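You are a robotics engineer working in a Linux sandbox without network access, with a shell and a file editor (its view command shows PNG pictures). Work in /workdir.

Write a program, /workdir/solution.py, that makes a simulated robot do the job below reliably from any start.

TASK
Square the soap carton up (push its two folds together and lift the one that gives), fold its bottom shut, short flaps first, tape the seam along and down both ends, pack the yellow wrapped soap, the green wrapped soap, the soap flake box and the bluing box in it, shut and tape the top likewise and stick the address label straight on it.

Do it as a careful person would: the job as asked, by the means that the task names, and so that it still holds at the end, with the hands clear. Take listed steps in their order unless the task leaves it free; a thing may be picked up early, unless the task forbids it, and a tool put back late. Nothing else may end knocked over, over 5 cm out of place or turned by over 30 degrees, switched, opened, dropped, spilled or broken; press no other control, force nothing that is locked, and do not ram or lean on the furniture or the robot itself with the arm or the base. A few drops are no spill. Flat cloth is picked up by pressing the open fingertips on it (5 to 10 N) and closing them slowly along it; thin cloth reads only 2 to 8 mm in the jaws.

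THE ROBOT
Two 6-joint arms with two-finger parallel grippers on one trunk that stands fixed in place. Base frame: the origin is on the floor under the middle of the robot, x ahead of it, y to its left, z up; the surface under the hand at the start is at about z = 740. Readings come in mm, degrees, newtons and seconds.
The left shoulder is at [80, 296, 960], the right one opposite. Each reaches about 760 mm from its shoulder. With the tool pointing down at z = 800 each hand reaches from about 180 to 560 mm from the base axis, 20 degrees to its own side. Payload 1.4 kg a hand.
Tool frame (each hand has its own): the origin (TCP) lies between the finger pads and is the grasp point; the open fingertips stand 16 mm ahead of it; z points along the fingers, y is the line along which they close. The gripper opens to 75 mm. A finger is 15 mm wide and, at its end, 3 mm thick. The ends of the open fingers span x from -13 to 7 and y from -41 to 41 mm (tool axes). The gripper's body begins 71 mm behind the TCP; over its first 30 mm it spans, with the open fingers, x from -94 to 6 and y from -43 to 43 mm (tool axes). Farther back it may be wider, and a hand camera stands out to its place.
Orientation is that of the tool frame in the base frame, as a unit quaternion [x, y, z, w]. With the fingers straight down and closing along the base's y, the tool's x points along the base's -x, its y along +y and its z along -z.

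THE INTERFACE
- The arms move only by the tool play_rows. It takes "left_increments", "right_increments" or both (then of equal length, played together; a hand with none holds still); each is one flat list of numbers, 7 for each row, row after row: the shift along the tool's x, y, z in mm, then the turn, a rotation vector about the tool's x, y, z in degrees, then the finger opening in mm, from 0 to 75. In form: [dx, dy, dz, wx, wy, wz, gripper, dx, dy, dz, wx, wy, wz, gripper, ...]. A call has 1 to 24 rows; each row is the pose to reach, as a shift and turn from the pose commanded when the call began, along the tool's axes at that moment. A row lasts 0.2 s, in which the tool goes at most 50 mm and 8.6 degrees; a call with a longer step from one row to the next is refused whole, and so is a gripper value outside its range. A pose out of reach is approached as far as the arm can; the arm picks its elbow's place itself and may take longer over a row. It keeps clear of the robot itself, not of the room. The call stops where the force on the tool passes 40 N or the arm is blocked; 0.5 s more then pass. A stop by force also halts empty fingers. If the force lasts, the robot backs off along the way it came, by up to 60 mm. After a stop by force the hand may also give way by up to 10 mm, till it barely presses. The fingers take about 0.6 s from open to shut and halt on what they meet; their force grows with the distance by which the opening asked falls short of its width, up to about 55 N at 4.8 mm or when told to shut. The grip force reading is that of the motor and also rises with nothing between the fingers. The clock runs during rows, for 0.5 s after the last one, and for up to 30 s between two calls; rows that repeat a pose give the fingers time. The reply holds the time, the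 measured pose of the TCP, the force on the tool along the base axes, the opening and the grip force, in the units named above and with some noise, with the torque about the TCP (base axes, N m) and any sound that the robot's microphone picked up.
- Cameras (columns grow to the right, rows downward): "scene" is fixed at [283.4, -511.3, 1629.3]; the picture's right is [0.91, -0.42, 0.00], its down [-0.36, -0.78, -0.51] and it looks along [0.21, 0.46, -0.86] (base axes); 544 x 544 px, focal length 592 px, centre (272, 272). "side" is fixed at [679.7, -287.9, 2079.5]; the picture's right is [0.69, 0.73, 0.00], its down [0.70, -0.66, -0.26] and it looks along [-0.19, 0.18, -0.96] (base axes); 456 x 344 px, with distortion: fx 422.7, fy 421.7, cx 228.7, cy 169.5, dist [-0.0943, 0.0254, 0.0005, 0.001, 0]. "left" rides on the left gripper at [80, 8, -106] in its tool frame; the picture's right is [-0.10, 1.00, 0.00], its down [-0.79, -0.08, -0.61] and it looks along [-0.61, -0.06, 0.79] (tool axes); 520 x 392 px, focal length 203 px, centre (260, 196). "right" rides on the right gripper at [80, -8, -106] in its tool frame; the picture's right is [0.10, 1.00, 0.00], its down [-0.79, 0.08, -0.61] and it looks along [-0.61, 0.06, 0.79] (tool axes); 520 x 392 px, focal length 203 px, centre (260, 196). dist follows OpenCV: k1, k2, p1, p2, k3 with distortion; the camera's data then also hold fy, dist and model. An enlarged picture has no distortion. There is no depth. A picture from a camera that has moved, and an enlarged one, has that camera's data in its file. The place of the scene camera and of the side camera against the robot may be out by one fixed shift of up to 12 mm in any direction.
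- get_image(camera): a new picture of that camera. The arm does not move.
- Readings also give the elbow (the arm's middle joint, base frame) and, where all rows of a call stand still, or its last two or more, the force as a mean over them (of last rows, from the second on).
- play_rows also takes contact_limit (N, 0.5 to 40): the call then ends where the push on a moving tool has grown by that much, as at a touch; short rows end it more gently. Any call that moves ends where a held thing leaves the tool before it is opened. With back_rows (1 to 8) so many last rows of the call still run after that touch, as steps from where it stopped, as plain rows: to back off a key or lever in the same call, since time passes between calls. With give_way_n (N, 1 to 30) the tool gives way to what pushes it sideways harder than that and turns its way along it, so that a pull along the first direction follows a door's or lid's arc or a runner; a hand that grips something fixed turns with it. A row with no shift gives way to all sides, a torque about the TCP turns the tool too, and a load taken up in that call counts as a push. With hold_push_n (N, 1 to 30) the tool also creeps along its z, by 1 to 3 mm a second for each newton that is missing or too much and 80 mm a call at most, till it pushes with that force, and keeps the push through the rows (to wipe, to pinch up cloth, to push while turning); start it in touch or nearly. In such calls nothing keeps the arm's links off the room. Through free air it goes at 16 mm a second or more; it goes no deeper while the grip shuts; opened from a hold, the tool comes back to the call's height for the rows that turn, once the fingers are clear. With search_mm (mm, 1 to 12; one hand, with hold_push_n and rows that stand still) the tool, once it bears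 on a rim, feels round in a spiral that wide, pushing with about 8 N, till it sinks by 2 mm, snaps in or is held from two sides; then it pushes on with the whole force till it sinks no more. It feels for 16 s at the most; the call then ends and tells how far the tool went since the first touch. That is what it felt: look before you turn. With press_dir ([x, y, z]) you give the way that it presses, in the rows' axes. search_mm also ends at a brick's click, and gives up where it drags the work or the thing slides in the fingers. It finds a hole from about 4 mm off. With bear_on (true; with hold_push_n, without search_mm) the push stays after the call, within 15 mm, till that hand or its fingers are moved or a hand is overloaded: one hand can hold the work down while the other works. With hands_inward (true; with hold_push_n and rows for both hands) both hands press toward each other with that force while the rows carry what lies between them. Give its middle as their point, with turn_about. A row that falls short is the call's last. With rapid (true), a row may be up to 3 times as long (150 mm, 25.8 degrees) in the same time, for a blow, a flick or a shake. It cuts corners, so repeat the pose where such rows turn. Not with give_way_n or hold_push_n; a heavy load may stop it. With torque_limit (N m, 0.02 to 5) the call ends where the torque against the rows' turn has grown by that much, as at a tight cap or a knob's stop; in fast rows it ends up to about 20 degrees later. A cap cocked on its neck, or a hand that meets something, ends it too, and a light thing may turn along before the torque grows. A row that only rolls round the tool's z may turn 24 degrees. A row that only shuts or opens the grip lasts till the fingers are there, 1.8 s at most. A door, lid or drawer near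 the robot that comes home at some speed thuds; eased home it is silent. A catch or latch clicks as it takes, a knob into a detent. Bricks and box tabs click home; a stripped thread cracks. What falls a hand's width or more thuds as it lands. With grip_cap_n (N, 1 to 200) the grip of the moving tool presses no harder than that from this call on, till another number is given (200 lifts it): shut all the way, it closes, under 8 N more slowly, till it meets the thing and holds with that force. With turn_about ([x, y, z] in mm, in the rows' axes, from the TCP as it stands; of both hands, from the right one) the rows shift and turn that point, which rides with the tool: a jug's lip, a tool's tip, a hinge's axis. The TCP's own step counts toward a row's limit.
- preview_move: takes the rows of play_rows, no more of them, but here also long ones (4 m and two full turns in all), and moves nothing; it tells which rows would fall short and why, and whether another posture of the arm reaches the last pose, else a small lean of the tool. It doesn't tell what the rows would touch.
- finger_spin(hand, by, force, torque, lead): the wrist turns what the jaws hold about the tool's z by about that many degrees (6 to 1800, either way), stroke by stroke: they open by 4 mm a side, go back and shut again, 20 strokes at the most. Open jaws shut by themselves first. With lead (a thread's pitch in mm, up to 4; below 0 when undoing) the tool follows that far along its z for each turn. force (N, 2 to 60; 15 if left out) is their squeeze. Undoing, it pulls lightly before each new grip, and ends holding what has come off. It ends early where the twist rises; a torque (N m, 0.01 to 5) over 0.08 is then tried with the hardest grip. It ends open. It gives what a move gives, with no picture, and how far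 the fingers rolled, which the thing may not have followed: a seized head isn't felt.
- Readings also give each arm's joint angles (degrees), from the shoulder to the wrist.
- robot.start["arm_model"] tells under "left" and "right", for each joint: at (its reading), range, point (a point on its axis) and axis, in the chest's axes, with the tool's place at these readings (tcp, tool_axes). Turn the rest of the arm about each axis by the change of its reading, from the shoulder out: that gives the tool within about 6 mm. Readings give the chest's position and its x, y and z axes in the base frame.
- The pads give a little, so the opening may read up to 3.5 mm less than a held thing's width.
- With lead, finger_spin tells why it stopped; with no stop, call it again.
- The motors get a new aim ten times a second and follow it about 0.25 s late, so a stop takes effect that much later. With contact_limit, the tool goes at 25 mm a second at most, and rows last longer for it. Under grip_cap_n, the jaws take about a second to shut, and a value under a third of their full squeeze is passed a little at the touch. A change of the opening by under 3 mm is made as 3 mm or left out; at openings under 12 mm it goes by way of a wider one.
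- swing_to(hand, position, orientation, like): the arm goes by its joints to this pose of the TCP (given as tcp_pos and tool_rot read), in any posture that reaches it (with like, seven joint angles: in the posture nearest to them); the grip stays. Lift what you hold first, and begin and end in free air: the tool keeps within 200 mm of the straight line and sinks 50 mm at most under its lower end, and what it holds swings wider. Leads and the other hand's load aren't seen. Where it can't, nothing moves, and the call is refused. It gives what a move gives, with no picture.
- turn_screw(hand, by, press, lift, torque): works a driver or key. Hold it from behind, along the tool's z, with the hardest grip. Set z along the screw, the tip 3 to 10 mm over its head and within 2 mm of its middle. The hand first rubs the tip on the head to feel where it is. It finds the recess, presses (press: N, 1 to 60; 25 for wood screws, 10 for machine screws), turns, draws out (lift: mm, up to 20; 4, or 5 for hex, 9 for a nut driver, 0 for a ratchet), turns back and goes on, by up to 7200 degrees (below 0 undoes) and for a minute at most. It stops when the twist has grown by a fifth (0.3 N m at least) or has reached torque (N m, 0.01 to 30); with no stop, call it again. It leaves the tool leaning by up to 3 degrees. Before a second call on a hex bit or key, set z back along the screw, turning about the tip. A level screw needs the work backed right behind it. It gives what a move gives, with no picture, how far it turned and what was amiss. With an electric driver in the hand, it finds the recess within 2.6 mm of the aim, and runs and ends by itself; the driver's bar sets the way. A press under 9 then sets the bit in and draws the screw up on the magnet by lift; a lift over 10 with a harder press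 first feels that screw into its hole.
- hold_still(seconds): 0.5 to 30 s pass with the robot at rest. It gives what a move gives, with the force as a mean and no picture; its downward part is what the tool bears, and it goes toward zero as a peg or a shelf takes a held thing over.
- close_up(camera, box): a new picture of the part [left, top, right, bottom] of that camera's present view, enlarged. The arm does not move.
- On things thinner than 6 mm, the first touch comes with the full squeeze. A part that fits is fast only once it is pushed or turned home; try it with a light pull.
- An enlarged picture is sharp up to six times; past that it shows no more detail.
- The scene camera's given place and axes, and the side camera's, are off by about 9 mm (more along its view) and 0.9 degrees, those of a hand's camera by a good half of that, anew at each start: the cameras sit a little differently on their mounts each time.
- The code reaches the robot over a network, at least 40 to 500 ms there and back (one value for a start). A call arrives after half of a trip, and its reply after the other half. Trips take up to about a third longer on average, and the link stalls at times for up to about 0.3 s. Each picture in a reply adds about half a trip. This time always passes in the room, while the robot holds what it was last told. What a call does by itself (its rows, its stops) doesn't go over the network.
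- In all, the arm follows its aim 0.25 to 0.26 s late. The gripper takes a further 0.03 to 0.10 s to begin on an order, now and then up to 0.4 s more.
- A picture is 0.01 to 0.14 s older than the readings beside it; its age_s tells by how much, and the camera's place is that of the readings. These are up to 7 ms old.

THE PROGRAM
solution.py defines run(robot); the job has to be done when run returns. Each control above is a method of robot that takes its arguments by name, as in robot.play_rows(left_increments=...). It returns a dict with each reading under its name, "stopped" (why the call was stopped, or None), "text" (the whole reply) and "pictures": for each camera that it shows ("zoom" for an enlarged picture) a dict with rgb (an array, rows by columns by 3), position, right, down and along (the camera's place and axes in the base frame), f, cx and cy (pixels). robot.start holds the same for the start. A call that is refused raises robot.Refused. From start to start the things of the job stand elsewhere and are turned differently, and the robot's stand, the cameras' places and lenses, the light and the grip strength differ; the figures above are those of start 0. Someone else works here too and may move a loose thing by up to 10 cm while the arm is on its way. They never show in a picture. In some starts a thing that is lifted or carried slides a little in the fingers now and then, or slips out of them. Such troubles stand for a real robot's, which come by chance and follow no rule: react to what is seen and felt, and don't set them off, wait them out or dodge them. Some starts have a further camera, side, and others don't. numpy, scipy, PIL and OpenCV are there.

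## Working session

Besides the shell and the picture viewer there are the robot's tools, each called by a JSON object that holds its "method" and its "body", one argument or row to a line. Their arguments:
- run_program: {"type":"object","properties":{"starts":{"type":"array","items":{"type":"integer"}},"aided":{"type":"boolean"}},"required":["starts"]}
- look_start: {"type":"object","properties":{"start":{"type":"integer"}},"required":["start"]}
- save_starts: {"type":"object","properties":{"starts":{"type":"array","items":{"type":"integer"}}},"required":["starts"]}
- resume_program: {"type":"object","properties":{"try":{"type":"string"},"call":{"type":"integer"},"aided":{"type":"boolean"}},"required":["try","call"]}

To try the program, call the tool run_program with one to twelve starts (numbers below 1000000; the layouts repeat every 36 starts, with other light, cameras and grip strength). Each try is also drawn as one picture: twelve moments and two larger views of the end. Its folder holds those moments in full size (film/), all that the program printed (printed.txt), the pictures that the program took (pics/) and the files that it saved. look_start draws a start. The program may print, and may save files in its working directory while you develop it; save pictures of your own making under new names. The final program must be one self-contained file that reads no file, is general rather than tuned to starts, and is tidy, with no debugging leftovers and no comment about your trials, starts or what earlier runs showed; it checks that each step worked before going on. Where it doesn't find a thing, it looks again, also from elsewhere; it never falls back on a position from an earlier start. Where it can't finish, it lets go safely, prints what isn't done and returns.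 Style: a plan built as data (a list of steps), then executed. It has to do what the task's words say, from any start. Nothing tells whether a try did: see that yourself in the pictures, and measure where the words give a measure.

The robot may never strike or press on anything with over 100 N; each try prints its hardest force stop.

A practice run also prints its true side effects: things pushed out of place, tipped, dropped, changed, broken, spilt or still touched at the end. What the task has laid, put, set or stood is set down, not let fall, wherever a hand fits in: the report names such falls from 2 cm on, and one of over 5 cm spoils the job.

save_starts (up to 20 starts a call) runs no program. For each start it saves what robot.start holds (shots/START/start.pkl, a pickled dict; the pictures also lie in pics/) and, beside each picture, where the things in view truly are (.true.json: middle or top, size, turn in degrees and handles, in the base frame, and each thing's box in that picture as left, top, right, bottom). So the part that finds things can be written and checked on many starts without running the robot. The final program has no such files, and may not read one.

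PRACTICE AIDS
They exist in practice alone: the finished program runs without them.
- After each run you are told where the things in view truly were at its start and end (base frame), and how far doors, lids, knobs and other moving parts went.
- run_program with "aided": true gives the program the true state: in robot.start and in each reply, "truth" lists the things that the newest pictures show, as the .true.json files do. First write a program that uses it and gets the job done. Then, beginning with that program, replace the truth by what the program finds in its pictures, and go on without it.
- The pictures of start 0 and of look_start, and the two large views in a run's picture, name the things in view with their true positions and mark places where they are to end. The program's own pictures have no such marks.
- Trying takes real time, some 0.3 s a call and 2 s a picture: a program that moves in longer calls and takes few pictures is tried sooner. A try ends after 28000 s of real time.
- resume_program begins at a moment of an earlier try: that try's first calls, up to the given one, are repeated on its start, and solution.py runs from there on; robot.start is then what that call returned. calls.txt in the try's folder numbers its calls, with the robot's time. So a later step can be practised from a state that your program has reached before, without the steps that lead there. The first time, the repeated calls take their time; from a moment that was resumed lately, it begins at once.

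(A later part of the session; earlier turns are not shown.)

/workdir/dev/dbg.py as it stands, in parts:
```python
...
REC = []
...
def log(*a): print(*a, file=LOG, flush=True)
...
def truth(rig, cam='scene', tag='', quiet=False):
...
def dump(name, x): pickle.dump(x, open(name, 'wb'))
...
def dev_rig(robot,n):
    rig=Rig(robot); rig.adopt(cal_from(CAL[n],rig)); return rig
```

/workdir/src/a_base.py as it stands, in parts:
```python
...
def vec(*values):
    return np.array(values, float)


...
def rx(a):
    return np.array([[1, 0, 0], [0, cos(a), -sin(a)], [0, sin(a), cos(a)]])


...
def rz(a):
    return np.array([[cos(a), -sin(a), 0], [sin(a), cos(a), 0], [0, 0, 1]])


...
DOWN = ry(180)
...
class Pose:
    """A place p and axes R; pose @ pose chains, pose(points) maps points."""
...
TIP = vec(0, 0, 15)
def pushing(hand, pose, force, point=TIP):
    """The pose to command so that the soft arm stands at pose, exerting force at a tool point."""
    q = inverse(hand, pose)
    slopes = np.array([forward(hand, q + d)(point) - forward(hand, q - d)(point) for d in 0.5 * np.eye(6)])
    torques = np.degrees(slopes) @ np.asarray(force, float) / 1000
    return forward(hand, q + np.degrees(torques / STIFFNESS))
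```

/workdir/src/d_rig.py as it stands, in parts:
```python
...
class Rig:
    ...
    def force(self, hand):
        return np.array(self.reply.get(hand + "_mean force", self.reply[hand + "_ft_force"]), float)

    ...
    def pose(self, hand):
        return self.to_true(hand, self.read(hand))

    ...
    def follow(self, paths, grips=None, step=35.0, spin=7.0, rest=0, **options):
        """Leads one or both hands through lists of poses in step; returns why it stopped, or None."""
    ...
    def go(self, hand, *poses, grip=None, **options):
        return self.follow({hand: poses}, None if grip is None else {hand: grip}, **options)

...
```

```bash
cd /workdir && N=120 ./last 5 380 'side|right|scene' 15 | sed "s/'[a-z][bt]f': -\?0.[0-9],\? \?//g"
```

```text
14:17:28
runs/018_start0
  in l t=7 p [398.9  57.4 756.6] err [-1.5 12.9 14.1] [ 1.8  0.7 -0.1] F [-1.1  4.1  6.1] op 0.0 room 40 
  in r t=7 p [ 402.1 -356.5  756.6] err [  7.  -25.3   3.4] [-4.8 -1.5  0.3] F [ 2.1 -6.6  1.3] op 0.0 room 45 
TRUTH  [400.0, -65.0, 742.0] -90.0 0 {'back wall': 178.0, 'left wall': 2.0, 'right wall': 2.0}
  lift l t=11 p [398.9  55.1 756.7] err [-9.2 54.   3.4] [10.6  3.1  0.4] F [-0.4 10.7  6. ] op 0.0 room 46 
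  lift r t=11 p [ 395.9 -354.9  771.7] err [  2.4 -42.   -8.3] [-8.6 -1.   0.5] F [-0.3 -9.8 -2.7] op 0.0 room 40 
TRUTH  [399.0, -65.0, 746.0] -91.0 2 {'back wall': 178.0, 'left wall': 2.0, 'right wall': 2.0}
13 0 20 [ 0.9  4.2 11.2] [-3.1 -9.6  1.4] [398.6  53.9 742.2] [-0.4 11.7  6.1]
gap 404.86166564506766
TRUTH  [398.0, -65.0, 749.0] -91.0 4 {'back wall': 178.0, 'left wall': 2.0, 'right wall': 2.0}
13 0 5 [1.9 2.5 4.5] [  0.  -13.6  -1.1] [398.6  53.9 742.2] [-1.3 13.   6.4]
gap 406.2404591099924
TRUTH  [399.0, -65.0, 747.0] -90.0 3 {'back wall': 178.0, 'left wall': 2.0, 'right wall': 2.0}
13 0 -10 [ 2.9 -1.7  4. ] [  2.7 -13.8  -1.3] [398.6  53.9 742.2] [-0.2 11.7  6.4]
gap 410.46055207250964
TRUTH  [399.0, -65.0, 747.0] -90.0 3 {'back wall': 178.0, 'left wall': 2.0, 'right wall': 2.0}
13 0 -25 [ 6.1 -4.5 10.5] [ -4.6 -14.4   1.8] [398.6  53.9 742.2] [ 0.1 12.   5.3]
gap 413.5448660661156
TRUTH  [400.0, -65.0, 748.0] -90.0 3 {'back wall': 178.0, 'left wall': 2.0, 'right wall': 2.0}
13 15 -25 [ 6.2 -4.9 10.7] [ -1.5 -14.1   1.3] [399.4  53.9 741.8] [-5.9 20.4  6.7]
gap 413.9507135258695
TRUTH  [400.0, -65.0, 748.0] -90.0 3 {'back wall': 177.9, 'left wall': 2.1, 'right wall': 2.1}
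13 15 -10 [ 0.9 -2.7  2. ] [  0.2 -11.7  -1.3] [399.5  53.8 742. ] [-3.9 17.6  6.7]
gap 411.20955039662323
TRUTH  [399.0, -65.0, 746.0] -91.0 2 {'back wall': 177.9, 'left wall': 2.1, 'right wall': 2.1}
13 15 5 [-0.8  1.9  9. ] [ -3.3 -10.    0.6] [399.6  53.7 742. ] [-3.4 16.9  5.9]
gap 406.8813724740075
TRUTH  [398.0, -65.0, 749.0] -91.0 3 {'back wall': 177.9, 'left wall': 2.1, 'right wall': 2.1}
13 15 20 [ 0.7  3.4 11.9] [-4.2 -8.6  1.2] [399.6  53.5 742. ] [-2.9 16.8  6.1]
gap 405.36231074012807
TRUTH  [398.0, -66.0, 749.0] -91.0 4 {'back wall': 177.9, 'left wall': 2.1, 'right wall': 2.1}
13 -20 20 [-0.6  5.7 13.1] [-2.9 -9.7  1.1] [398.5  54.5 743.1] [3.7 9.3 7. ]
gap 404.06375667741037
TRUTH  [398.0, -63.0, 750.0] -91.0 4 {'back wall': 177.9, 'left wall': 2.1, 'right wall': 2.1}
13 -20 5 [0.8 4.1 3.8] [  2.8 -13.5  -1.3] [398.5  54.6 742.9] [ 3.8 10.5  8. ]
gap 405.2306171461011
TRUTH  [399.0, -63.0, 748.0] -91.0 2 {'back wall': 177.9, 'left wall': 2.1, 'right wall': 2.1}
13 -20 -10 [4.4 0.  3.4] [  4.4 -13.7  -0.3] [398.5  54.6 742.9] [ 3.9 11.2  7.1]
gap 409.2970091047869
TRUTH  [400.0, -63.0, 747.0] -90.0 2 {'back wall': 177.9, 'left wall': 2.1, 'right wall': 2.1}
13 -20 -25 [ 5.2 -2.8  8.9] [ -4.8 -12.9   1.3] [398.4  54.6 742.9] [3.2 9.7 8. ]
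gap 412.3893423006695
TRUTH  [400.0, -63.0, 749.0] -90.0 3 {'back wall': 177.9, 'left wall': 2.1, 'right wall': 2.1}
19 -20 -25 [ 4.2 -1.3  8.5] [ -3.5 -20.1   0.7] [398.5  53.  743.6] [ 0.8 16.8  7.1]
gap 409.2864791736062
TRUTH  [400.0, -63.0, 749.0] -90.0 3 {'back wall': 177.9, 'left wall': 2.1, 'right wall': 2.1}
19 -20 -10 [-1.8  0.8  1.2] [  2.  -15.9  -1.6] [398.4  53.1 743.5] [-0.1 15.2  6.1]
gap 406.9729106338055
TRUTH  [398.0, -63.0, 747.0] -91.0 2 {'back wall': 177.9, 'left wall': 2.1, 'right wall': 2.1}
19 -20 5 [-2.7  5.9  9.3] [  1.5 -16.7   0.8] [398.4  53.1 743.5] [ 0.2 18.2  5.9]
gap 402.3032353065783
TRUTH  [398.0, -63.0, 749.0] -91.0 3 {'back wall': 177.9, 'left wall': 2.1, 'right wall': 2.1}
19 -20 20 [-1.5  7.4 13.3] [ -4.6 -14.8   0.6] [398.4  53.1 743.5] [ 1.6 16.8  6.6]
gap 400.98680728454826
TRUTH  [398.0, -63.0, 750.0] -91.0 4 {'back wall': 177.9, 'left wall': 2.1, 'right wall': 2.1}
19 0 20 [-0.8  5.7 12.4] [ -2.3 -15.3   1.5] [398.6  52.1 742.3] [-6.5 22.9  4.9]
gap 401.758287982065
TRUTH  [398.0, -64.0, 749.0] -91.0 4 {'back wall': 177.9, 'left wall': 2.1, 'right wall': 2.1}
19 0 5 [-1.9  4.5  4.9] [  1.5 -20.5  -1. ] [398.7  52.  742.6] [-2.3 23.1  5.9]
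gap 402.37673867667837
TRUTH  [398.0, -64.0, 747.0] -91.0 3 {'back wall': 177.9, 'left wall': 2.1, 'right wall': 2.1}
19 0 -10 [0.8 0.1 3.2] [ -0.4 -19.6  -0.3] [398.7  52.  742.6] [-4.  21.7  6.2]
gap 406.6815629068932
TRUTH  [399.0, -64.0, 747.0] -91.0 2 {'back wall': 177.9, 'left wall': 2.1, 'right wall': 2.1}
19 0 -25 [ 5.4 -2.8 11. ] [ -0.8 -19.5   2.6] [398.7  51.9 742.6] [-4.5 21.3  5.4]
gap 409.8828841270852
TRUTH  [400.0, -64.0, 748.0] -90.0 3 {'back wall': 177.9, 'left wall': 2.1, 'right wall': 2.1}
19 15 -25 [ 5.3 -3.  10.8] [ -1.6 -19.7   2. ] [399.7  52.5 742. ] [-9.1 25.7  7. ]
gap 410.66418168640627
TRUTH  [400.0, -65.0, 748.0] -90.0 3 {'back wall': 177.9, 'left wall': 2.2, 'right wall': 2.2}
19 15 -10 [-0.7 -0.8  2.3] [  0.2 -17.4  -1.4] [399.8  52.3 742.2] [-4.7 22.3  7.7]
gap 407.8666897904433
TRUTH  [399.0, -65.0, 746.0] -91.0 2 {'back wall': 177.9, 'left wall': 2.2, 'right wall': 2.2}
19 15 5 [-2.6  3.8  8.8] [  1.6 -16.9   0.3] [399.9  52.1 742.2] [-4.8 23.5  6.5]
gap 403.39446280332254
TRUTH  [398.0, -65.0, 748.0] -91.0 3 {'back wall': 177.9, 'left wall': 2.2, 'right wall': 2.2}
19 15 20 [-1.3  4.9 11.5] [ -0.6 -15.6   0.5] [400.   51.9 742.3] [-4.1 22.6  6.6]
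gap 402.1861367818548
TRUTH  [398.0, -65.0, 749.0] -91.0 3 {'back wall': 177.8, 'left wall': 2.2, 'right wall': 2.2}
STOP stopped in row 6 (left hand): the arm was blocked (hand on something outside); the commanded pose is now the measured one ['stops so far: 1', 'stopped in row 6 (left hand): the arm was blocked (hand on something out
25 0 20 [ 1.  -7.4  7.4] [-0.2 -0.3  0.1] [393.   66.  743.5] [-0.3  2.2  0.5]
gap 428.35759730928
TRUTH  [398.0, -66.0, 742.0] -91.0 0 {'back wall': 178.0, 'left wall': 2.0, 'right wall': 2.0}
25 0 5 [-23.7 125.2  40.4] [ 3.7 -1.8 -1.6] [ 424.4 -102.8  792.9] [ 3.  -1.5 -0.6]
gap 136.9146654544514
TRUTH  [403.0, -121.0, 742.0] -92.0 0 {'back wall': 178.0, 'left wall': 2.0, 'right wall': 2.0}
25 0 -10 [-10.7 127.1  18.9] [-0.1 -0.3 -0.6] [ 425.2 -104.1  793.4] [-0.2 -0.2  0.1]
gap 130.8447468878943
TRUTH  [403.0, -121.0, 742.0] -92.0 0 {'back wall': 178.0, 'left wall': 2.0, 'right wall': 2.0}
25 0 -25 [  4.8 120.    6.3] [-3.  -1.6  0.8] [ 425.1 -104.2  793.5] [0.6 0.6 1. ]
gap 135.96151848238142
TRUTH  [403.0, -121.0, 742.0] -92.0 0 {'back wall': 178.0, 'left wall': 2.0, 'right wall': 2.0}
  35 l t=85 p [408.6  31.8 763.5] err [  7.1 -23.4   3.8] [-5.7 -1.2  1. ] F [ 3.  -3.4  1. ] op 0.0 room 60 
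  35 r t=85 p [ 396.9 -307.5  853.3] err [-2.4  7.8  1.8] [ 3.5  1.5 -1.7] F [ 3.1  0.3 -0.3] op 0.0 room 29 
TRUTH  [397.0, -80.0, 742.0] -91.0 0 {'back wall': 178.0, 'left wall': 2.0, 'right wall': 2.0}
  90 l t=90 p [ 411.3 -110.9  767.6] err [ 11.8 -11.6  13.6] [-3.3 -1.2  1.7] F [-1.   1.2  0.1] op 0.0 room 40 
  90 r t=90 p [ 398.3 -337.7  910.2] err [-0.9  7.8 -0.7] [ 4.3  1.6 -1.8] F [ 1.7  0.9 -0.5] op 0.0 room 16 
TRUTH  [397.0, -80.0, 742.0] -91.0 0 {'back wall': 178.0, 'left wall': 2.0, 'right wall': 2.0}
TRUTH  [397.0, -80.0, 742.0] -91.0 0 {'back wall': 178.0, 'left wall': 2.0, 'right wall': 2.0}
  top105 l t=94 p [ 411.3 -111.1  767.5] err [ 11.7 -11.8  13.5] [-3.3 -1.2  1.7] F [-2.3  1.7  1.8] op 0.0 room 40 
  top105 r t=94 p [ 400.4 -299.2  908.6] err [0.6 2.5 4.3] [ 4.2  1.7 -1.3] F [ 5.  -1.8  0.2] op 0.0 room 18 
TRUTH  [397.0, -80.0, 742.0] -91.0 0 {'back wall': 178.0, 'left wall': 2.0, 'right wall': 2.0}
TRUTH back [397.0, -80.0, 742.0] -91.0 0 {'back wall': 178.0, 'left wall': 2.0}
  top120 l t=107 p [ 410.9 -112.   767.4] err [ 11.3 -12.7  13.4] [-3.5 -1.3  1.5] F [-1.4  1.1  1.7] op 0.0 room 40 
  top120 r t=107 p [ 402.5 -258.1  900.2] err [ 2.1  2.5 12.7] [ 3.7  1.  -1.1] F [ 2.6 -0.9  0.4] op 0.0 room 22 
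TRUTH  [397.0, -80.0, 742.0] -91.0 0 {'back wall': 178.0, 'left wall': 2.0, 'right wall': 2.0}
TRUTH back [397.0, -80.0, 742.0] -91.0 0 {'back wall': 178.0, 'left wall': 2.0}
```

View /workdir/dev/t.png

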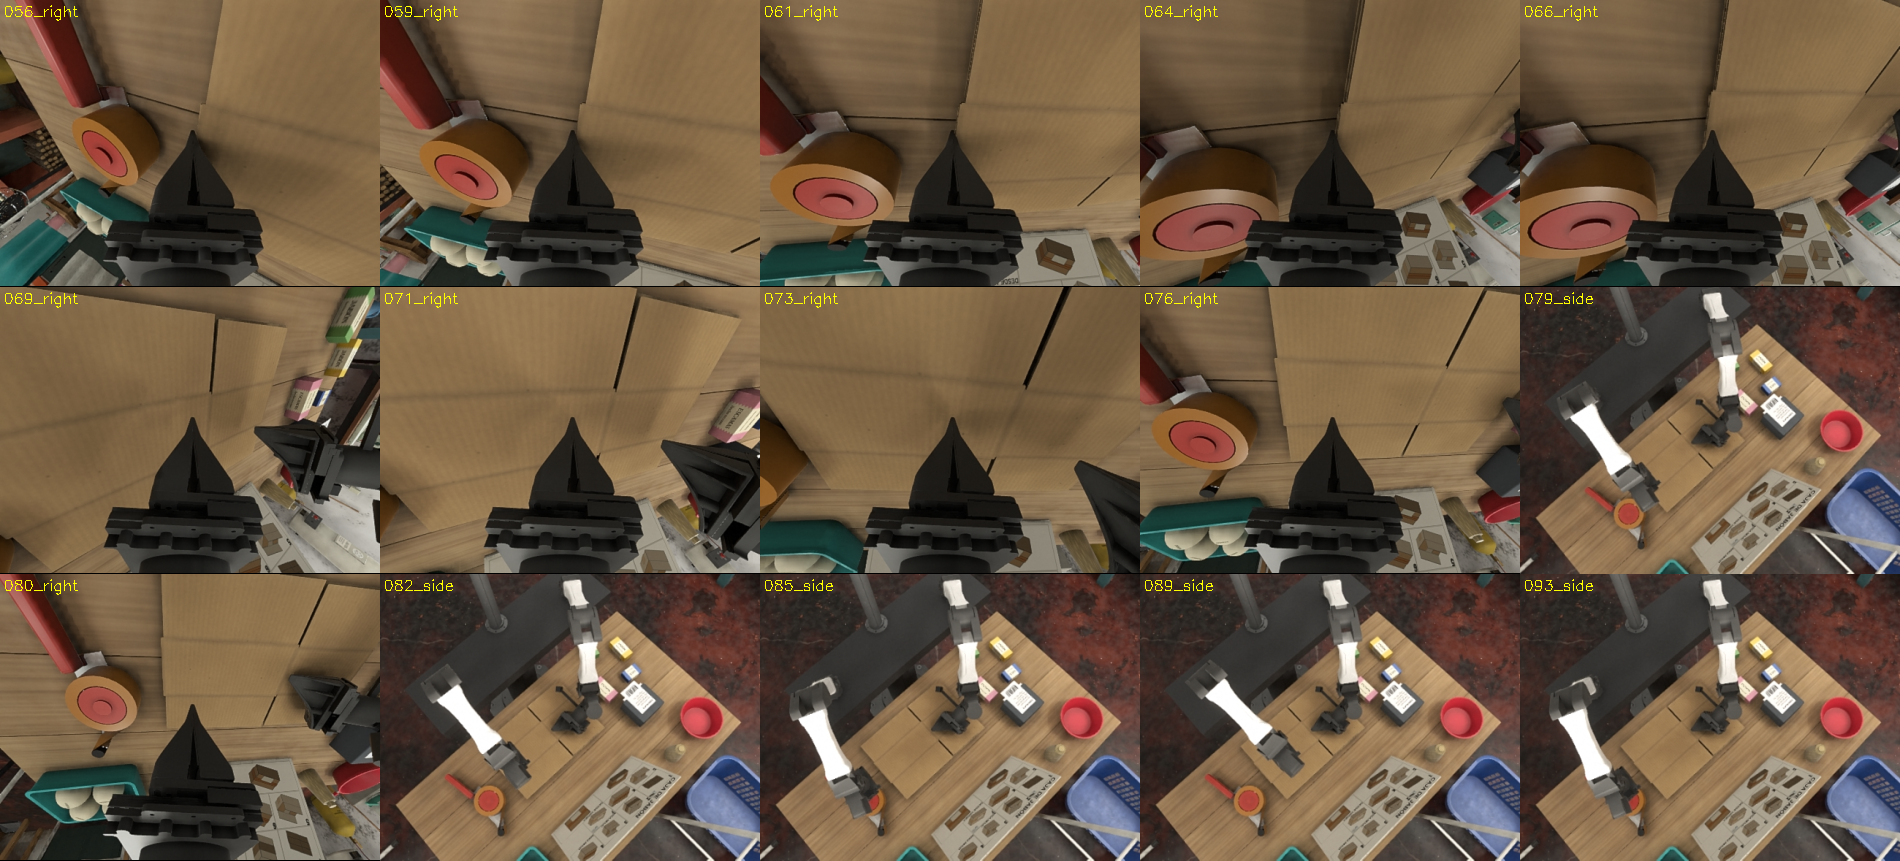

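```bash
cd /workdir
cat > dev/e9.py <<'E'
def run(robot):
    rig=dev_rig(robot,0)
    C=Pose((400,-65,740))
    def at(v,z,lean,point): 
        R=C.R@rx(lean)@DOWN
        return Pose(C((0,v,z))-R@point,R)
    L=lambda v,z,lean,F=(0,0,0): pushing('left',at(v,z,lean,TIP),C.R@vec(*F))
    R=lambda v,z,lean,F=(0,0,0): pushing('right',at(v,z,lean,TIP),C.R@vec(*F))
    def angle(tag=''):
        D=truth(rig,'right',quiet=True); c=D['soap carton']
        a=[t['now'] if 'back' not in k else 180-t['now'] for k,t in D.items() if k.endswith('wall')][0]
        log('  angle',tag,a,c['centre'],c['yaw'],c['tilt']); return a,Pose((*c['centre'][:2],740),rz(c['yaw']+90))
    for ll,rl,h in ((-28,25,25),(-15,12,25),(-35,35,25),(-8,25,25),(-28,25,70),(-28,10,0)):
        log('CONFIG',ll,rl,h)
        rig.follow({'left':[L(135,50,ll),L(135,6,ll)],'right':[R(-310,50,min(rl,25)),R(-310,4,min(rl,25))]},{'left':0,'right':0})
        rig.follow({'left':[L(128,2,ll),L(122,0,ll,(0,-5,-8))],'right':[R(-305,0,min(rl,25),(0,0,-2)),R(-292,0,min(rl,25),(0,6,-1))]},step=8)
        rig.follow({'left':[L(122,0,ll,(0,-9,-12))],'right':[R(-292,0,min(rl,25),(0,10,0)),R(-292,h,rl,(0,12,2-12*h/410))]},step=8)
        for F in range(16,37,2):
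            stop=rig.follow({'left':[L(122,0,ll,(0,-F*.8,-12))],'right':[R(-292,h,rl,(0,F,1-F*h/410))]},step=8,spin=3,rest=1)
            a,b=rig.pose('right')(TIP),rig.pose('left')(TIP); log(F,a,b,'gap %.1f'%np.linalg.norm(a-b),rig.force('right'),rig.force('left'))
            if F==16: g0=np.linalg.norm(a-b); z0=a[2]
            if stop or np.linalg.norm(a-b)<g0-5-.6*(F-16) or a[2]>z0+14: break
        angle('opened')
        rig.follow({'left':[L(122,0,ll,(0,0,-3)),L(140,10,ll),L(140,60,ll)],'right':[R(-292,h,rl,(0,3,0)),R(-300,10,25),R(-325,60,20)]},step=12,spin=4)
        a,C=angle('released')
        rig.go('right',R(-320,120,0),R(-60,110,0),R(-60,10,0,(0,0,-5)),step=25,rest=1); angle('pressed')
        rig.go('right',R(-60,70,0),R(-310,90,20)); a,C=angle('after')
    dump('rec.pkl',REC)
E
./mk dev/e9.py
```

```text
14:37:29
```

{"method": "run_program", "body": {
  "starts": [0],
  "aided": true
}}

```text
start 0: the program crashed; ended at 191 s after 102 calls; force stops 1, the hardest at 42 N; side effects: soap carton back is still touched; picture: runs/019_start0/film.png
truly, at the start (base frame, mm): soap carton middle [400.0, -65.0, 742.0], turned -90.0 degrees; wrapped soap middle [345.0, 318.0, 759.0], turned -5.0 degrees; soap carton inside top [355.0, -65.0, 828.0], turned -90.0 degrees; wrapped soap middle [252.0, 228.0, 759.0], turned -19.0 degrees; soap flake box middle [425.0, 140.0, 759.0], turned 0.0 degrees; bluing box middle [449.0, 272.0, 756.0], turned -96.0 degrees; address label middle [545.0, 195.0, 815.0], turned -90.0 degrees; soap carton left bottom flap middle [310.0, -30.0, 749.0], turned to 0.0 degrees (shut 90.0, open 0.0); soap carton front bottom flap middle [306.0, -65.0, 742.0], turned to 0.0 degrees (shut 90.0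, open 0.0); soap carton left wall middle [400.0, -30.0, 749.0], turned to 2.0 degrees (shut 90.0, open 0.0); soap carton left top flap middle [490.0, -30.0, 749.0], turned to 0.0 degrees (shut 90.0, open 0.0); soap carton back bottom flap middle [306.0, -235.0, 752.0], turned to 0.0 degrees (shut 90.0, open 0.0); soap carton front top flap middle [494.0, -65.0, 742.0], turned to 0.0 degrees (shut 90.0, open 0.0); soap carton back wall middle [400.0, -235.0, 752.0], turned to 178.0 degrees (shut 90.0, open 0.0); soap carton right bottom flap middle [310.0, -270.0, 745.0], turned to -0.0 degrees (shut 90.0, open 0.0); label feeder middle [571.0, 195.0, 777.0], turned -90.0 degrees
truly, at the end (base frame, mm): soap carton middle [394.0, -202.0, 742.0], turned -83.0 degrees; wrapped soap middle [345.0, 318.0, 759.0], turned -5.0 degrees; soap carton inside top [350.0, -207.0, 828.0], turned -83.0 degrees; wrapped soap middle [252.0, 228.0, 759.0], turned -19.0 degrees; soap flake box middle [423.0, 145.0, 759.0], turned 1.0 degrees; bluing box middle [449.0, 272.0, 756.0], turned -96.0 degrees; address label middle [545.0, 195.0, 815.0], turned -90.0 degrees; soap carton left wall middle [390.0, -167.0, 749.0], turned to 2.0 degrees (shut 90.0, open 0.0); soap carton front bottom flap middle [301.0, -213.0, 742.0], turned to 0.1 degrees (shut 90.0, open 0.0); soap carton back wall middle [414.0, -371.0, 752.0], turned to 178.0 degrees (shut 90.0, open 0.0); soap carton left bottom flap middle [300.0, -178.0, 748.0], turned to 0.1 degrees (shut 90.0, open 0.0); soap carton front top flap middle [487.0, -191.0, 742.0], turned to 0.1 degrees (shut 90.0, open 0.0); soap carton back bottom flap middle [321.0, -382.0, 751.0], turned to 0.3 degrees (shut 90.0, open 0.0); soap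 carton left top flap middle [479.0, -156.0, 749.0], turned to 0.1 degrees (shut 90.0, open 0.0); soap carton back top flap middle [507.0, -359.0, 751.0], turned to 0.3 degrees (shut 90.0, open 0.0); label feeder middle [571.0, 195.0, 777.0], turned -90.0 degrees
truly, parts that move: soap carton left bottom flap turns from 90 (shut) to 0 (open) degrees: 0 at the start, 0 to 0.1 on the way, 0.1 at the end; soap carton front bottom flap turns from 90 (shut) to 0 (open) degrees: 0 at the start, 0 to 0.1 on the way, 0.1 at the end; soap carton left wall turns from 90 (shut) to 0 (open) degrees: 2 at the start, 2 to 14.3 on the way, 2 at the end; soap carton left top flap turns from 90 (shut) to 0 (open) degrees: 0 at the start, 0 to 0.1 on the way, 0.1 at the end; soap carton back bottom flap turns from 90 (shut) to 0 (open) degrees: 0 at the start, 0 to 0.4 on the way, 0.3 at the end; soap carton front top flap turns from 90 (shut) to 0 (open) degrees: 0 at the start, 0 to 0.2 on the way, 0.1 at the end; soap carton back wall turns from 90 (shut) to 0 (open) degrees: 178 at the start, 165.7 to 178 on the way, 178 at the end; soap carton right bottom flap turns from 90 (shut) to 0 (open) degrees: -0 at the start, -0 to -0 on the way, 0 at the end
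Traceback (most recent call last):
  File "solution.py", line 600, in run
    rig.go('right',R(-60,70,0),R(-310,90,20)); a,C=angle('after')
    ~~~~~~^^^^^^^^^^^^^^^^^^^^^^^^^^^^^^^^^^^
  File "solution.py", line 493, in go
    return self.follow({hand: poses}, None if grip is None else {hand: grip}, **options)
           ~~~~~~~~~~~^^^^^^^^^^^^^^^^^^^^^^^^^^^^^^^^^^^^^^^^^^^^^^^^^^^^^^^^^^^^^^^^^^
  File "solution.py", line 481, in follow
    self.reply = self.robot.play_rows(**increments, **options)
                 ~~~~~~~~~~~~~~~~~~~~^^^^^^^^^^^^^^^^^^^^^^^^^
Refused: row 10 steps farther than a row can; nothing moved
```

```bash
cd /workdir && N=130 ./last
```

```text
14:42:34
runs/019_start0
CONFIG -28 25 25
16 [ 394.9 -343.1  766.7] [399.3  60.7 742.5] gap 404.6 [  1.3 -15.1  -1.3] [-0.8 15.1 15.6]
18 [ 395.  -342.6  767.8] [399.2  60.3 742.7] gap 403.7 [ -1.2 -15.7  -0.2] [-1.8 17.  13.2]
20 [ 394.9 -342.   768. ] [399.3  60.  742.8] gap 402.8 [  0.2 -18.4  -0.4] [-3.  18.9 12.8]
22 [ 394.9 -341.8  768.3] [399.3  59.7 743. ] gap 402.3 [ -2.9 -18.7   0.3] [-1.4 18.9 14.1]
24 [ 394.8 -341.3  768.5] [399.   59.3 742.9] gap 401.5 [  1.1 -22.9  -0.5] [-1.1 20.8 13.7]
26 [ 394.6 -340.7  768.8] [398.9  58.9 743. ] gap 400.4 [  0.1 -23.1  -0.1] [-1.7 22.1 14.3]
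28 [ 394.9 -340.   769.2] [399.1  58.6 743.2] gap 399.4 [  0.2 -27.7   0.4] [ 0.5 23.  13.8]
30 [ 394.3 -339.4  769.1] [399.1  58.2 743.3] gap 398.5 [  3.6 -31.   -0.5] [-1.6 25.9 13.6]
32 [ 394.6 -339.1  769.5] [399.   57.7 743.6] gap 397.6 [ -2.2 -29.2   1.1] [ 2.  25.9 13.5]
34 [ 393.4 -337.2  770.4] [399.   57.3 743.8] gap 395.5 [  0.  -31.9   1.8] [ 0.2 29.3 13.7]
36 [ 393.6 -336.6  771.1] [399.   57.1 743.9] gap 394.7 [  0.3 -33.8   0.5] [-0.1 29.2 14.7]
  angle opened 10.5 [401.0, -57.0, 742.0] -91.0 0
  angle released 2.0 [403.0, -58.0, 742.0] -90.0 0
  angle pressed 2.0 [403.0, -58.0, 742.0] -90.0 0
  angle after 2.0 [403.0, -58.0, 742.0] -90.0 0
CONFIG -15 12 25
16 [ 400.  -339.6  763.7] [400.1  63.9 742.1] gap 404.1 [ -0.8 -14.3  -1.4] [-0.8 14.1 11.7]
18 [ 399.9 -339.1  764. ] [400.1  63.6 742.2] gap 403.3 [ -0.9 -16.3  -0.6] [-2.1 16.  12.4]
20 [ 399.9 -338.3  764.2] [400.   63.  742.5] gap 401.9 [ -0.8 -17.8   1. ] [-0.3 16.1 13. ]
22 [ 399.8 -337.7  764.4] [400.   62.5 742.6] gap 400.9 [ -0.7 -20.9   0.1] [ 0.2 18.7 12.6]
24 [ 399.7 -337.5  764.4] [400.1  62.1 742.7] gap 400.2 [ -0.3 -22.3  -0.4] [ 0.  18.4 12.8]
26 [ 399.6 -337.1  764.6] [400.1  61.6 742.8] gap 399.3 [ -0.1 -24.7  -1.4] [ 0.9 20.4 13.4]
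28 [ 399.5 -336.5  764.8] [399.9  61.3 742.9] gap 398.4 [  0.3 -26.5   0.6] [-1.8 23.3 13.6]
30 [ 399.5 -336.1  764.8] [400.   60.9 743. ] gap 397.6 [  0.3 -29.3   0.4] [-2.8 24.8 13.4]
32 [ 399.2 -335.8  765. ] [400.2  60.4 743.2] gap 396.8 [  1.9 -30.6  -0.1] [ 1.  25.3 12.5]
STOP stopped in row 3 (right hand): the arm was blocked (hand on something outside); the commanded pose is now the measured one ['stops so far: 1', 'stopped in row 3 (right hand): the arm was blocked (hand on something o
34 [ 401.5 -353.2  760.9] [397.   73.3 742.6] gap 426.9 [ 2.4 -1.2  1.3] [0.7 1.8 0.6]
  angle opened 2.0 [402.0, -54.0, 742.0] -91.0 0
  angle released 2.0 [402.0, -59.0, 742.0] -91.0 0
  angle pressed 2.0 [402.0, -59.0, 742.0] -91.0 0
  angle after 2.0 [402.0, -59.0, 742.0] -91.0 0
CONFIG -35 35 25
16 [ 397.8 -342.9  770.9] [405.1  58.1 743.8] gap 402.0 [ -2.  -15.8   1.9] [-0.9 17.9 13.8]
18 [ 397.5 -342.2  771.6] [405.1  57.7 743.9] gap 400.9 [  0.3 -19.8   1.2] [-0.7 19.3 13.7]
20 [ 397.5 -341.6  772.2] [405.   57.5 744. ] gap 400.1 [ -2.  -20.5   2.1] [-1.8 21.4 14.9]
22 [ 397.4 -341.3  772.9] [405.   57.2 744.3] gap 399.6 [ -1.3 -22.5   2.9] [-2.3 22.4 15.6]
24 [ 397.  -340.4  774. ] [404.8  57.  744.6] gap 398.5 [ -1.1 -25.8   2.3] [ 1.6 23.7 14.9]
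26 [ 396.7 -339.   775.9] [404.7  56.5 744.8] gap 396.8 [ -1.5 -28.2   2.6] [-0.2 27.1 14.4]
28 [ 395.7 -338.3  776.3] [404.9  56.3 744.9] gap 396.0 [ -2.2 -29.1   3. ] [ 0.1 26.1 15.4]
30 [ 395.5 -337.4  779.2] [404.9  56.  745. ] gap 394.9 [ -1.4 -33.1   4.5] [-0.8 27.8 15. ]
32 [ 395.2 -336.5  780.8] [405.   55.5 745.3] gap 393.7 [ -0.3 -33.3   4.7] [-0.5 29.7 15.7]
34 [ 395.1 -335.7  782.7] [405.   55.3 745.3] gap 392.8 [ -0.5 -37.    4.1] [-1.5 31.  14.3]
STOP stopped in row 2 (right hand): the force on the tool passed its limit at 42 N (the readings are from after the stop); the commanded pose is now the measured one ['stops so far: 2, the hardest at 42 N', 'stopped in r
36 [ 394.3 -350.   773.7] [403.8  64.1 743.9] gap 415.2 [ 0.9 -0.5 -0.7] [-0.2  1.2  0.7]
  angle opened 2.0 [402.0, -59.0, 742.0] -91.0 0
  angle released 2.0 [402.0, -59.0, 742.0] -91.0 0
  angle pressed 2.0 [402.0, -59.0, 742.0] -91.0 0
  angle after 2.0 [402.0, -59.0, 742.0] -91.0 0
CONFIG -8 25 25
16 [ 401.1 -341.6  776.2] [403.5  59.8 745.3] gap 402.7 [  0.2 -18.4  -0.4] [ 0.6 15.2 12.3]
18 [ 401.4 -340.7  777.5] [403.4  59.3 745.3] gap 401.4 [ -1.4 -20.7   0.4] [-0.4 18.4 13.2]
20 [ 401.3 -340.1  779.1] [403.4  58.6 745.5] gap 400.1 [ -0.6 -22.8   1.4] [-0.4 18.5 13.3]
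22 [ 401.2 -339.4  779.8] [403.4  58.2 745.5] gap 399.1 [ -0.6 -24.5   1.7] [-1.6 21.4 14.2]
24 [ 401.2 -338.9  780.4] [403.4  57.6 745.8] gap 398.0 [  1.1 -27.7   2.4] [ 0.2 22.8 14.3]
26 [ 401.2 -337.9  781.9] [403.5  57.3 745.9] gap 396.8 [ -0.3 -28.3   2. ] [-0.3 22.9 13.7]
28 [ 375.2 -219.4  841.7] [405.7 -60.2 765.1] gap 179.4 [-3.1  2.3  1.7] [-6.2  3.   2.1]
  angle opened 2.0 [406.0, -154.0, 742.0] -89.0 0
  angle released 2.0 [406.0, -154.0, 742.0] -89.0 0
  angle pressed 2.0 [406.0, -154.0, 742.0] -89.0 0
  angle after 2.0 [406.0, -154.0, 742.0] -89.0 0
CONFIG -28 25 70
16 [ 395.9 -355.4  838.2] [402.4 -68.8 745.1] gap 301.4 [ 5.  -3.3 -0.9] [-2.   5.6  5.1]
STOP right hand out of reach, approached as far as the arm can ['right hand out of reach, approached as far as the arm can: row 1 (row 1: joint 4 at its end (1 is at the shoulder); short by 4.0 mm and 1.0 degrees)', 'sto
18 [ 395.9 -355.2  838.1] [401.3 -73.  745.7] gap 297.0 [ 2.3 -2.  -0.7] [2.5 0.9 2.1]
  angle opened 2.0 [404.0, -193.0, 742.0] -87.0 0
  angle released 2.0 [404.0, -193.0, 742.0] -87.0 0
  angle pressed 2.0 [404.0, -193.0, 742.0] -87.0 0
  angle after 2.0 [404.0, -193.0, 742.0] -87.0 0
CONFIG -28 10 0
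16 [ 392.6 -389.3  765.2] [391.6 -69.6 743.4] gap 320.4 [-0.5 -0.6  1.2] [ 1.8 15.9 17.5]
18 [ 388.1 -378.5  769.1] [391.4 -70.5 743.5] gap 309.0 [-2.6  0.7  1.7] [-0.6 17.1 17.2]
  angle opened 2.0 [405.0, -186.0, 745.0] -88.0 2
  angle released 2.0 [394.0, -202.0, 742.0] -83.0 0
  angle pressed 2.0 [394.0, -202.0, 742.0] -83.0 0
```

```bash
cd /workdir && ls -la . src dev runs | head -150
```

```text
.:
total 76
drwxr-xr-x  9 agent agent  4096 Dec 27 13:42 .
drwxr-xr-x 22 root  root   4096 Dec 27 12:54 ..
drwxr-xr-x  2 agent agent  4096 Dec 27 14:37 __pycache__
drwxr-xr-x  2 agent agent  4096 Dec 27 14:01 dev
-rwxr-xr-x  1 agent agent   269 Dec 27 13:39 last
-rwxr-xr-x  1 agent agent   117 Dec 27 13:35 mk
drwxr-xr-x  2 agent agent  4096 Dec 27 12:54 pics
drwxr-xr-x 21 agent agent  4096 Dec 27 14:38 runs
drwxr-xr-x 38 agent agent  4096 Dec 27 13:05 shots
-rw-r--r--  1 agent agent 28120 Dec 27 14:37 solution.py
drwxr-xr-x  2 agent agent  4096 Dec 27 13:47 src
drwxr-xr-x  3 agent agent  4096 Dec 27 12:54 start0

dev:
total 17416
drwxr-xr-x 2 agent agent    4096 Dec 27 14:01 .
drwxr-xr-x 9 agent agent    4096 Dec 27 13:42 ..
-rw-r--r-- 1 agent agent  177893 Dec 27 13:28 007_start0.free
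-rw-r--r-- 1 agent agent  500546 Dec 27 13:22 007_start0.trk
-rw-r--r-- 1 agent agent  176109 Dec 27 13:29 007_start21.free
-rw-r--r-- 1 agent agent  476355 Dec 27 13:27 007_start21.trk
-rw-r--r-- 1 agent agent    4708 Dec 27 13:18 ba.py
-rw-r--r-- 1 agent agent    1102 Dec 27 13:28 ba2.py
-rw-r--r-- 1 agent agent    3549 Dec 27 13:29 ba3.py
-rw-r--r-- 1 agent agent     992 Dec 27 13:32 c1.py
-rw-r--r-- 1 agent agent    2590 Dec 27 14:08 dbg.py
-rw-r--r-- 1 agent agent     878 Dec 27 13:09 e1.py
-rw-r--r-- 1 agent agent     471 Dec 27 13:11 e2.py
-rw-r--r-- 1 agent agent    1065 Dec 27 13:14 e3.py
-rw-r--r-- 1 agent agent     386 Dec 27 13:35 e4.py
-rw-r--r-- 1 agent agent    1016 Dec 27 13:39 e5.py
-rw-r--r-- 1 agent agent     631 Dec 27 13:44 e6.py
-rw-r--r-- 1 agent agent     559 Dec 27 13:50 e7.py
-rw-r--r-- 1 agent agent    1652 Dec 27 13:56 e8.py
-rw-r--r-- 1 agent agent    1989 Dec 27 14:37 e9.py
-rw-r--r-- 1 agent agent     813 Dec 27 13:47 g1.py
-rw-r--r-- 1 agent agent     399 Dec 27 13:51 g2.py
-rw-r--r-- 1 agent agent    4269 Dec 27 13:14 k.py
-rw-r--r-- 1 agent agent    1043 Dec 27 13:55 k2.py
-rw-r--r-- 1 agent agent    1178 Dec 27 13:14 kin.py
-rw-r--r-- 1 agent agent     615 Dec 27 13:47 lib.py
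-rw-r--r-- 1 agent agent    3091 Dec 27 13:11 lib0.py
-rw-r--r-- 1 agent agent       0 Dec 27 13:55 log.txt
-rw-r--r-- 1 agent agent 4501222 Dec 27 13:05 m0.png
-rw-r--r-- 1 agent agent 4452395 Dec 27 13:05 m1.png
-rw-r--r-- 1 agent agent 4505503 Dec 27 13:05 m2.png
-rw-r--r-- 1 agent agent     753 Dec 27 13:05 mont.py
-rw-r--r-- 1 agent agent     723 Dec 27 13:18 o1.py
-rw-r--r-- 1 agent agent 2246279 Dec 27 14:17 t.png
-rw-r--r-- 1 agent agent  659319 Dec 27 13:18 t2.png
-rw-r--r-- 1 agent agent     828 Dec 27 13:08 tile.py
-rw-r--r-- 1 agent agent    1362 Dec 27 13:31 tips.py
-rw-r--r-- 1 agent agent     795 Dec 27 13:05 truth.py

runs:
total 84
drwxr-xr-x 21 agent agent 4096 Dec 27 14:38 .
drwxr-xr-x  9 agent agent 4096 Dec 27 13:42 ..
drwxr-xr-x  4 agent agent 4096 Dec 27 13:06 003_start6
drwxr-xr-x  4 agent agent 4096 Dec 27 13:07 004_start3
drwxr-xr-x  4 agent agent 4096 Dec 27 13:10 005_start0
drwxr-xr-x  4 agent agent 4096 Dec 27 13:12 006_start21
drwxr-xr-x  4 agent agent 4096 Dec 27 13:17 007_start0
drwxr-xr-x  4 agent agent 4096 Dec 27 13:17 007_start21
drwxr-xr-x  4 agent agent 4096 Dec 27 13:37 008_start0
drwxr-xr-x  4 agent agent 4096 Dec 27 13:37 008_start9
drwxr-xr-x  4 agent agent 4096 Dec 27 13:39 009_start0
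drwxr-xr-x  4 agent agent 4096 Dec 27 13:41 010_start0
drwxr-xr-x  4 agent agent 4096 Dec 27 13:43 011_start0
drwxr-xr-x  4 agent agent 4096 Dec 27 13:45 012_start0
drwxr-xr-x  4 agent agent 4096 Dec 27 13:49 013_start0
drwxr-xr-x  4 agent agent 4096 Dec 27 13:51 014_start0
drwxr-xr-x  4 agent agent 4096 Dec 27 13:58 015_start0
drwxr-xr-x  4 agent agent 4096 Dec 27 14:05 016_start0
drwxr-xr-x  4 agent agent 4096 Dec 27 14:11 017_start0
drwxr-xr-x  4 agent agent 4096 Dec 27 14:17 018_start0
drwxr-xr-x  4 agent agent 4096 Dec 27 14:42 019_start0

src:
total 36
drwxr-xr-x 2 agent agent  4096 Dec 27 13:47 .
drwxr-xr-x 9 agent agent  4096 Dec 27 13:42 ..
-rw-r--r-- 1 agent agent  5002 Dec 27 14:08 a_base.py
-rw-r--r-- 1 agent agent 11723 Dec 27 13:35 c_calib.py
-rw-r--r-- 1 agent agent  6816 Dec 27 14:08 d_rig.py
```

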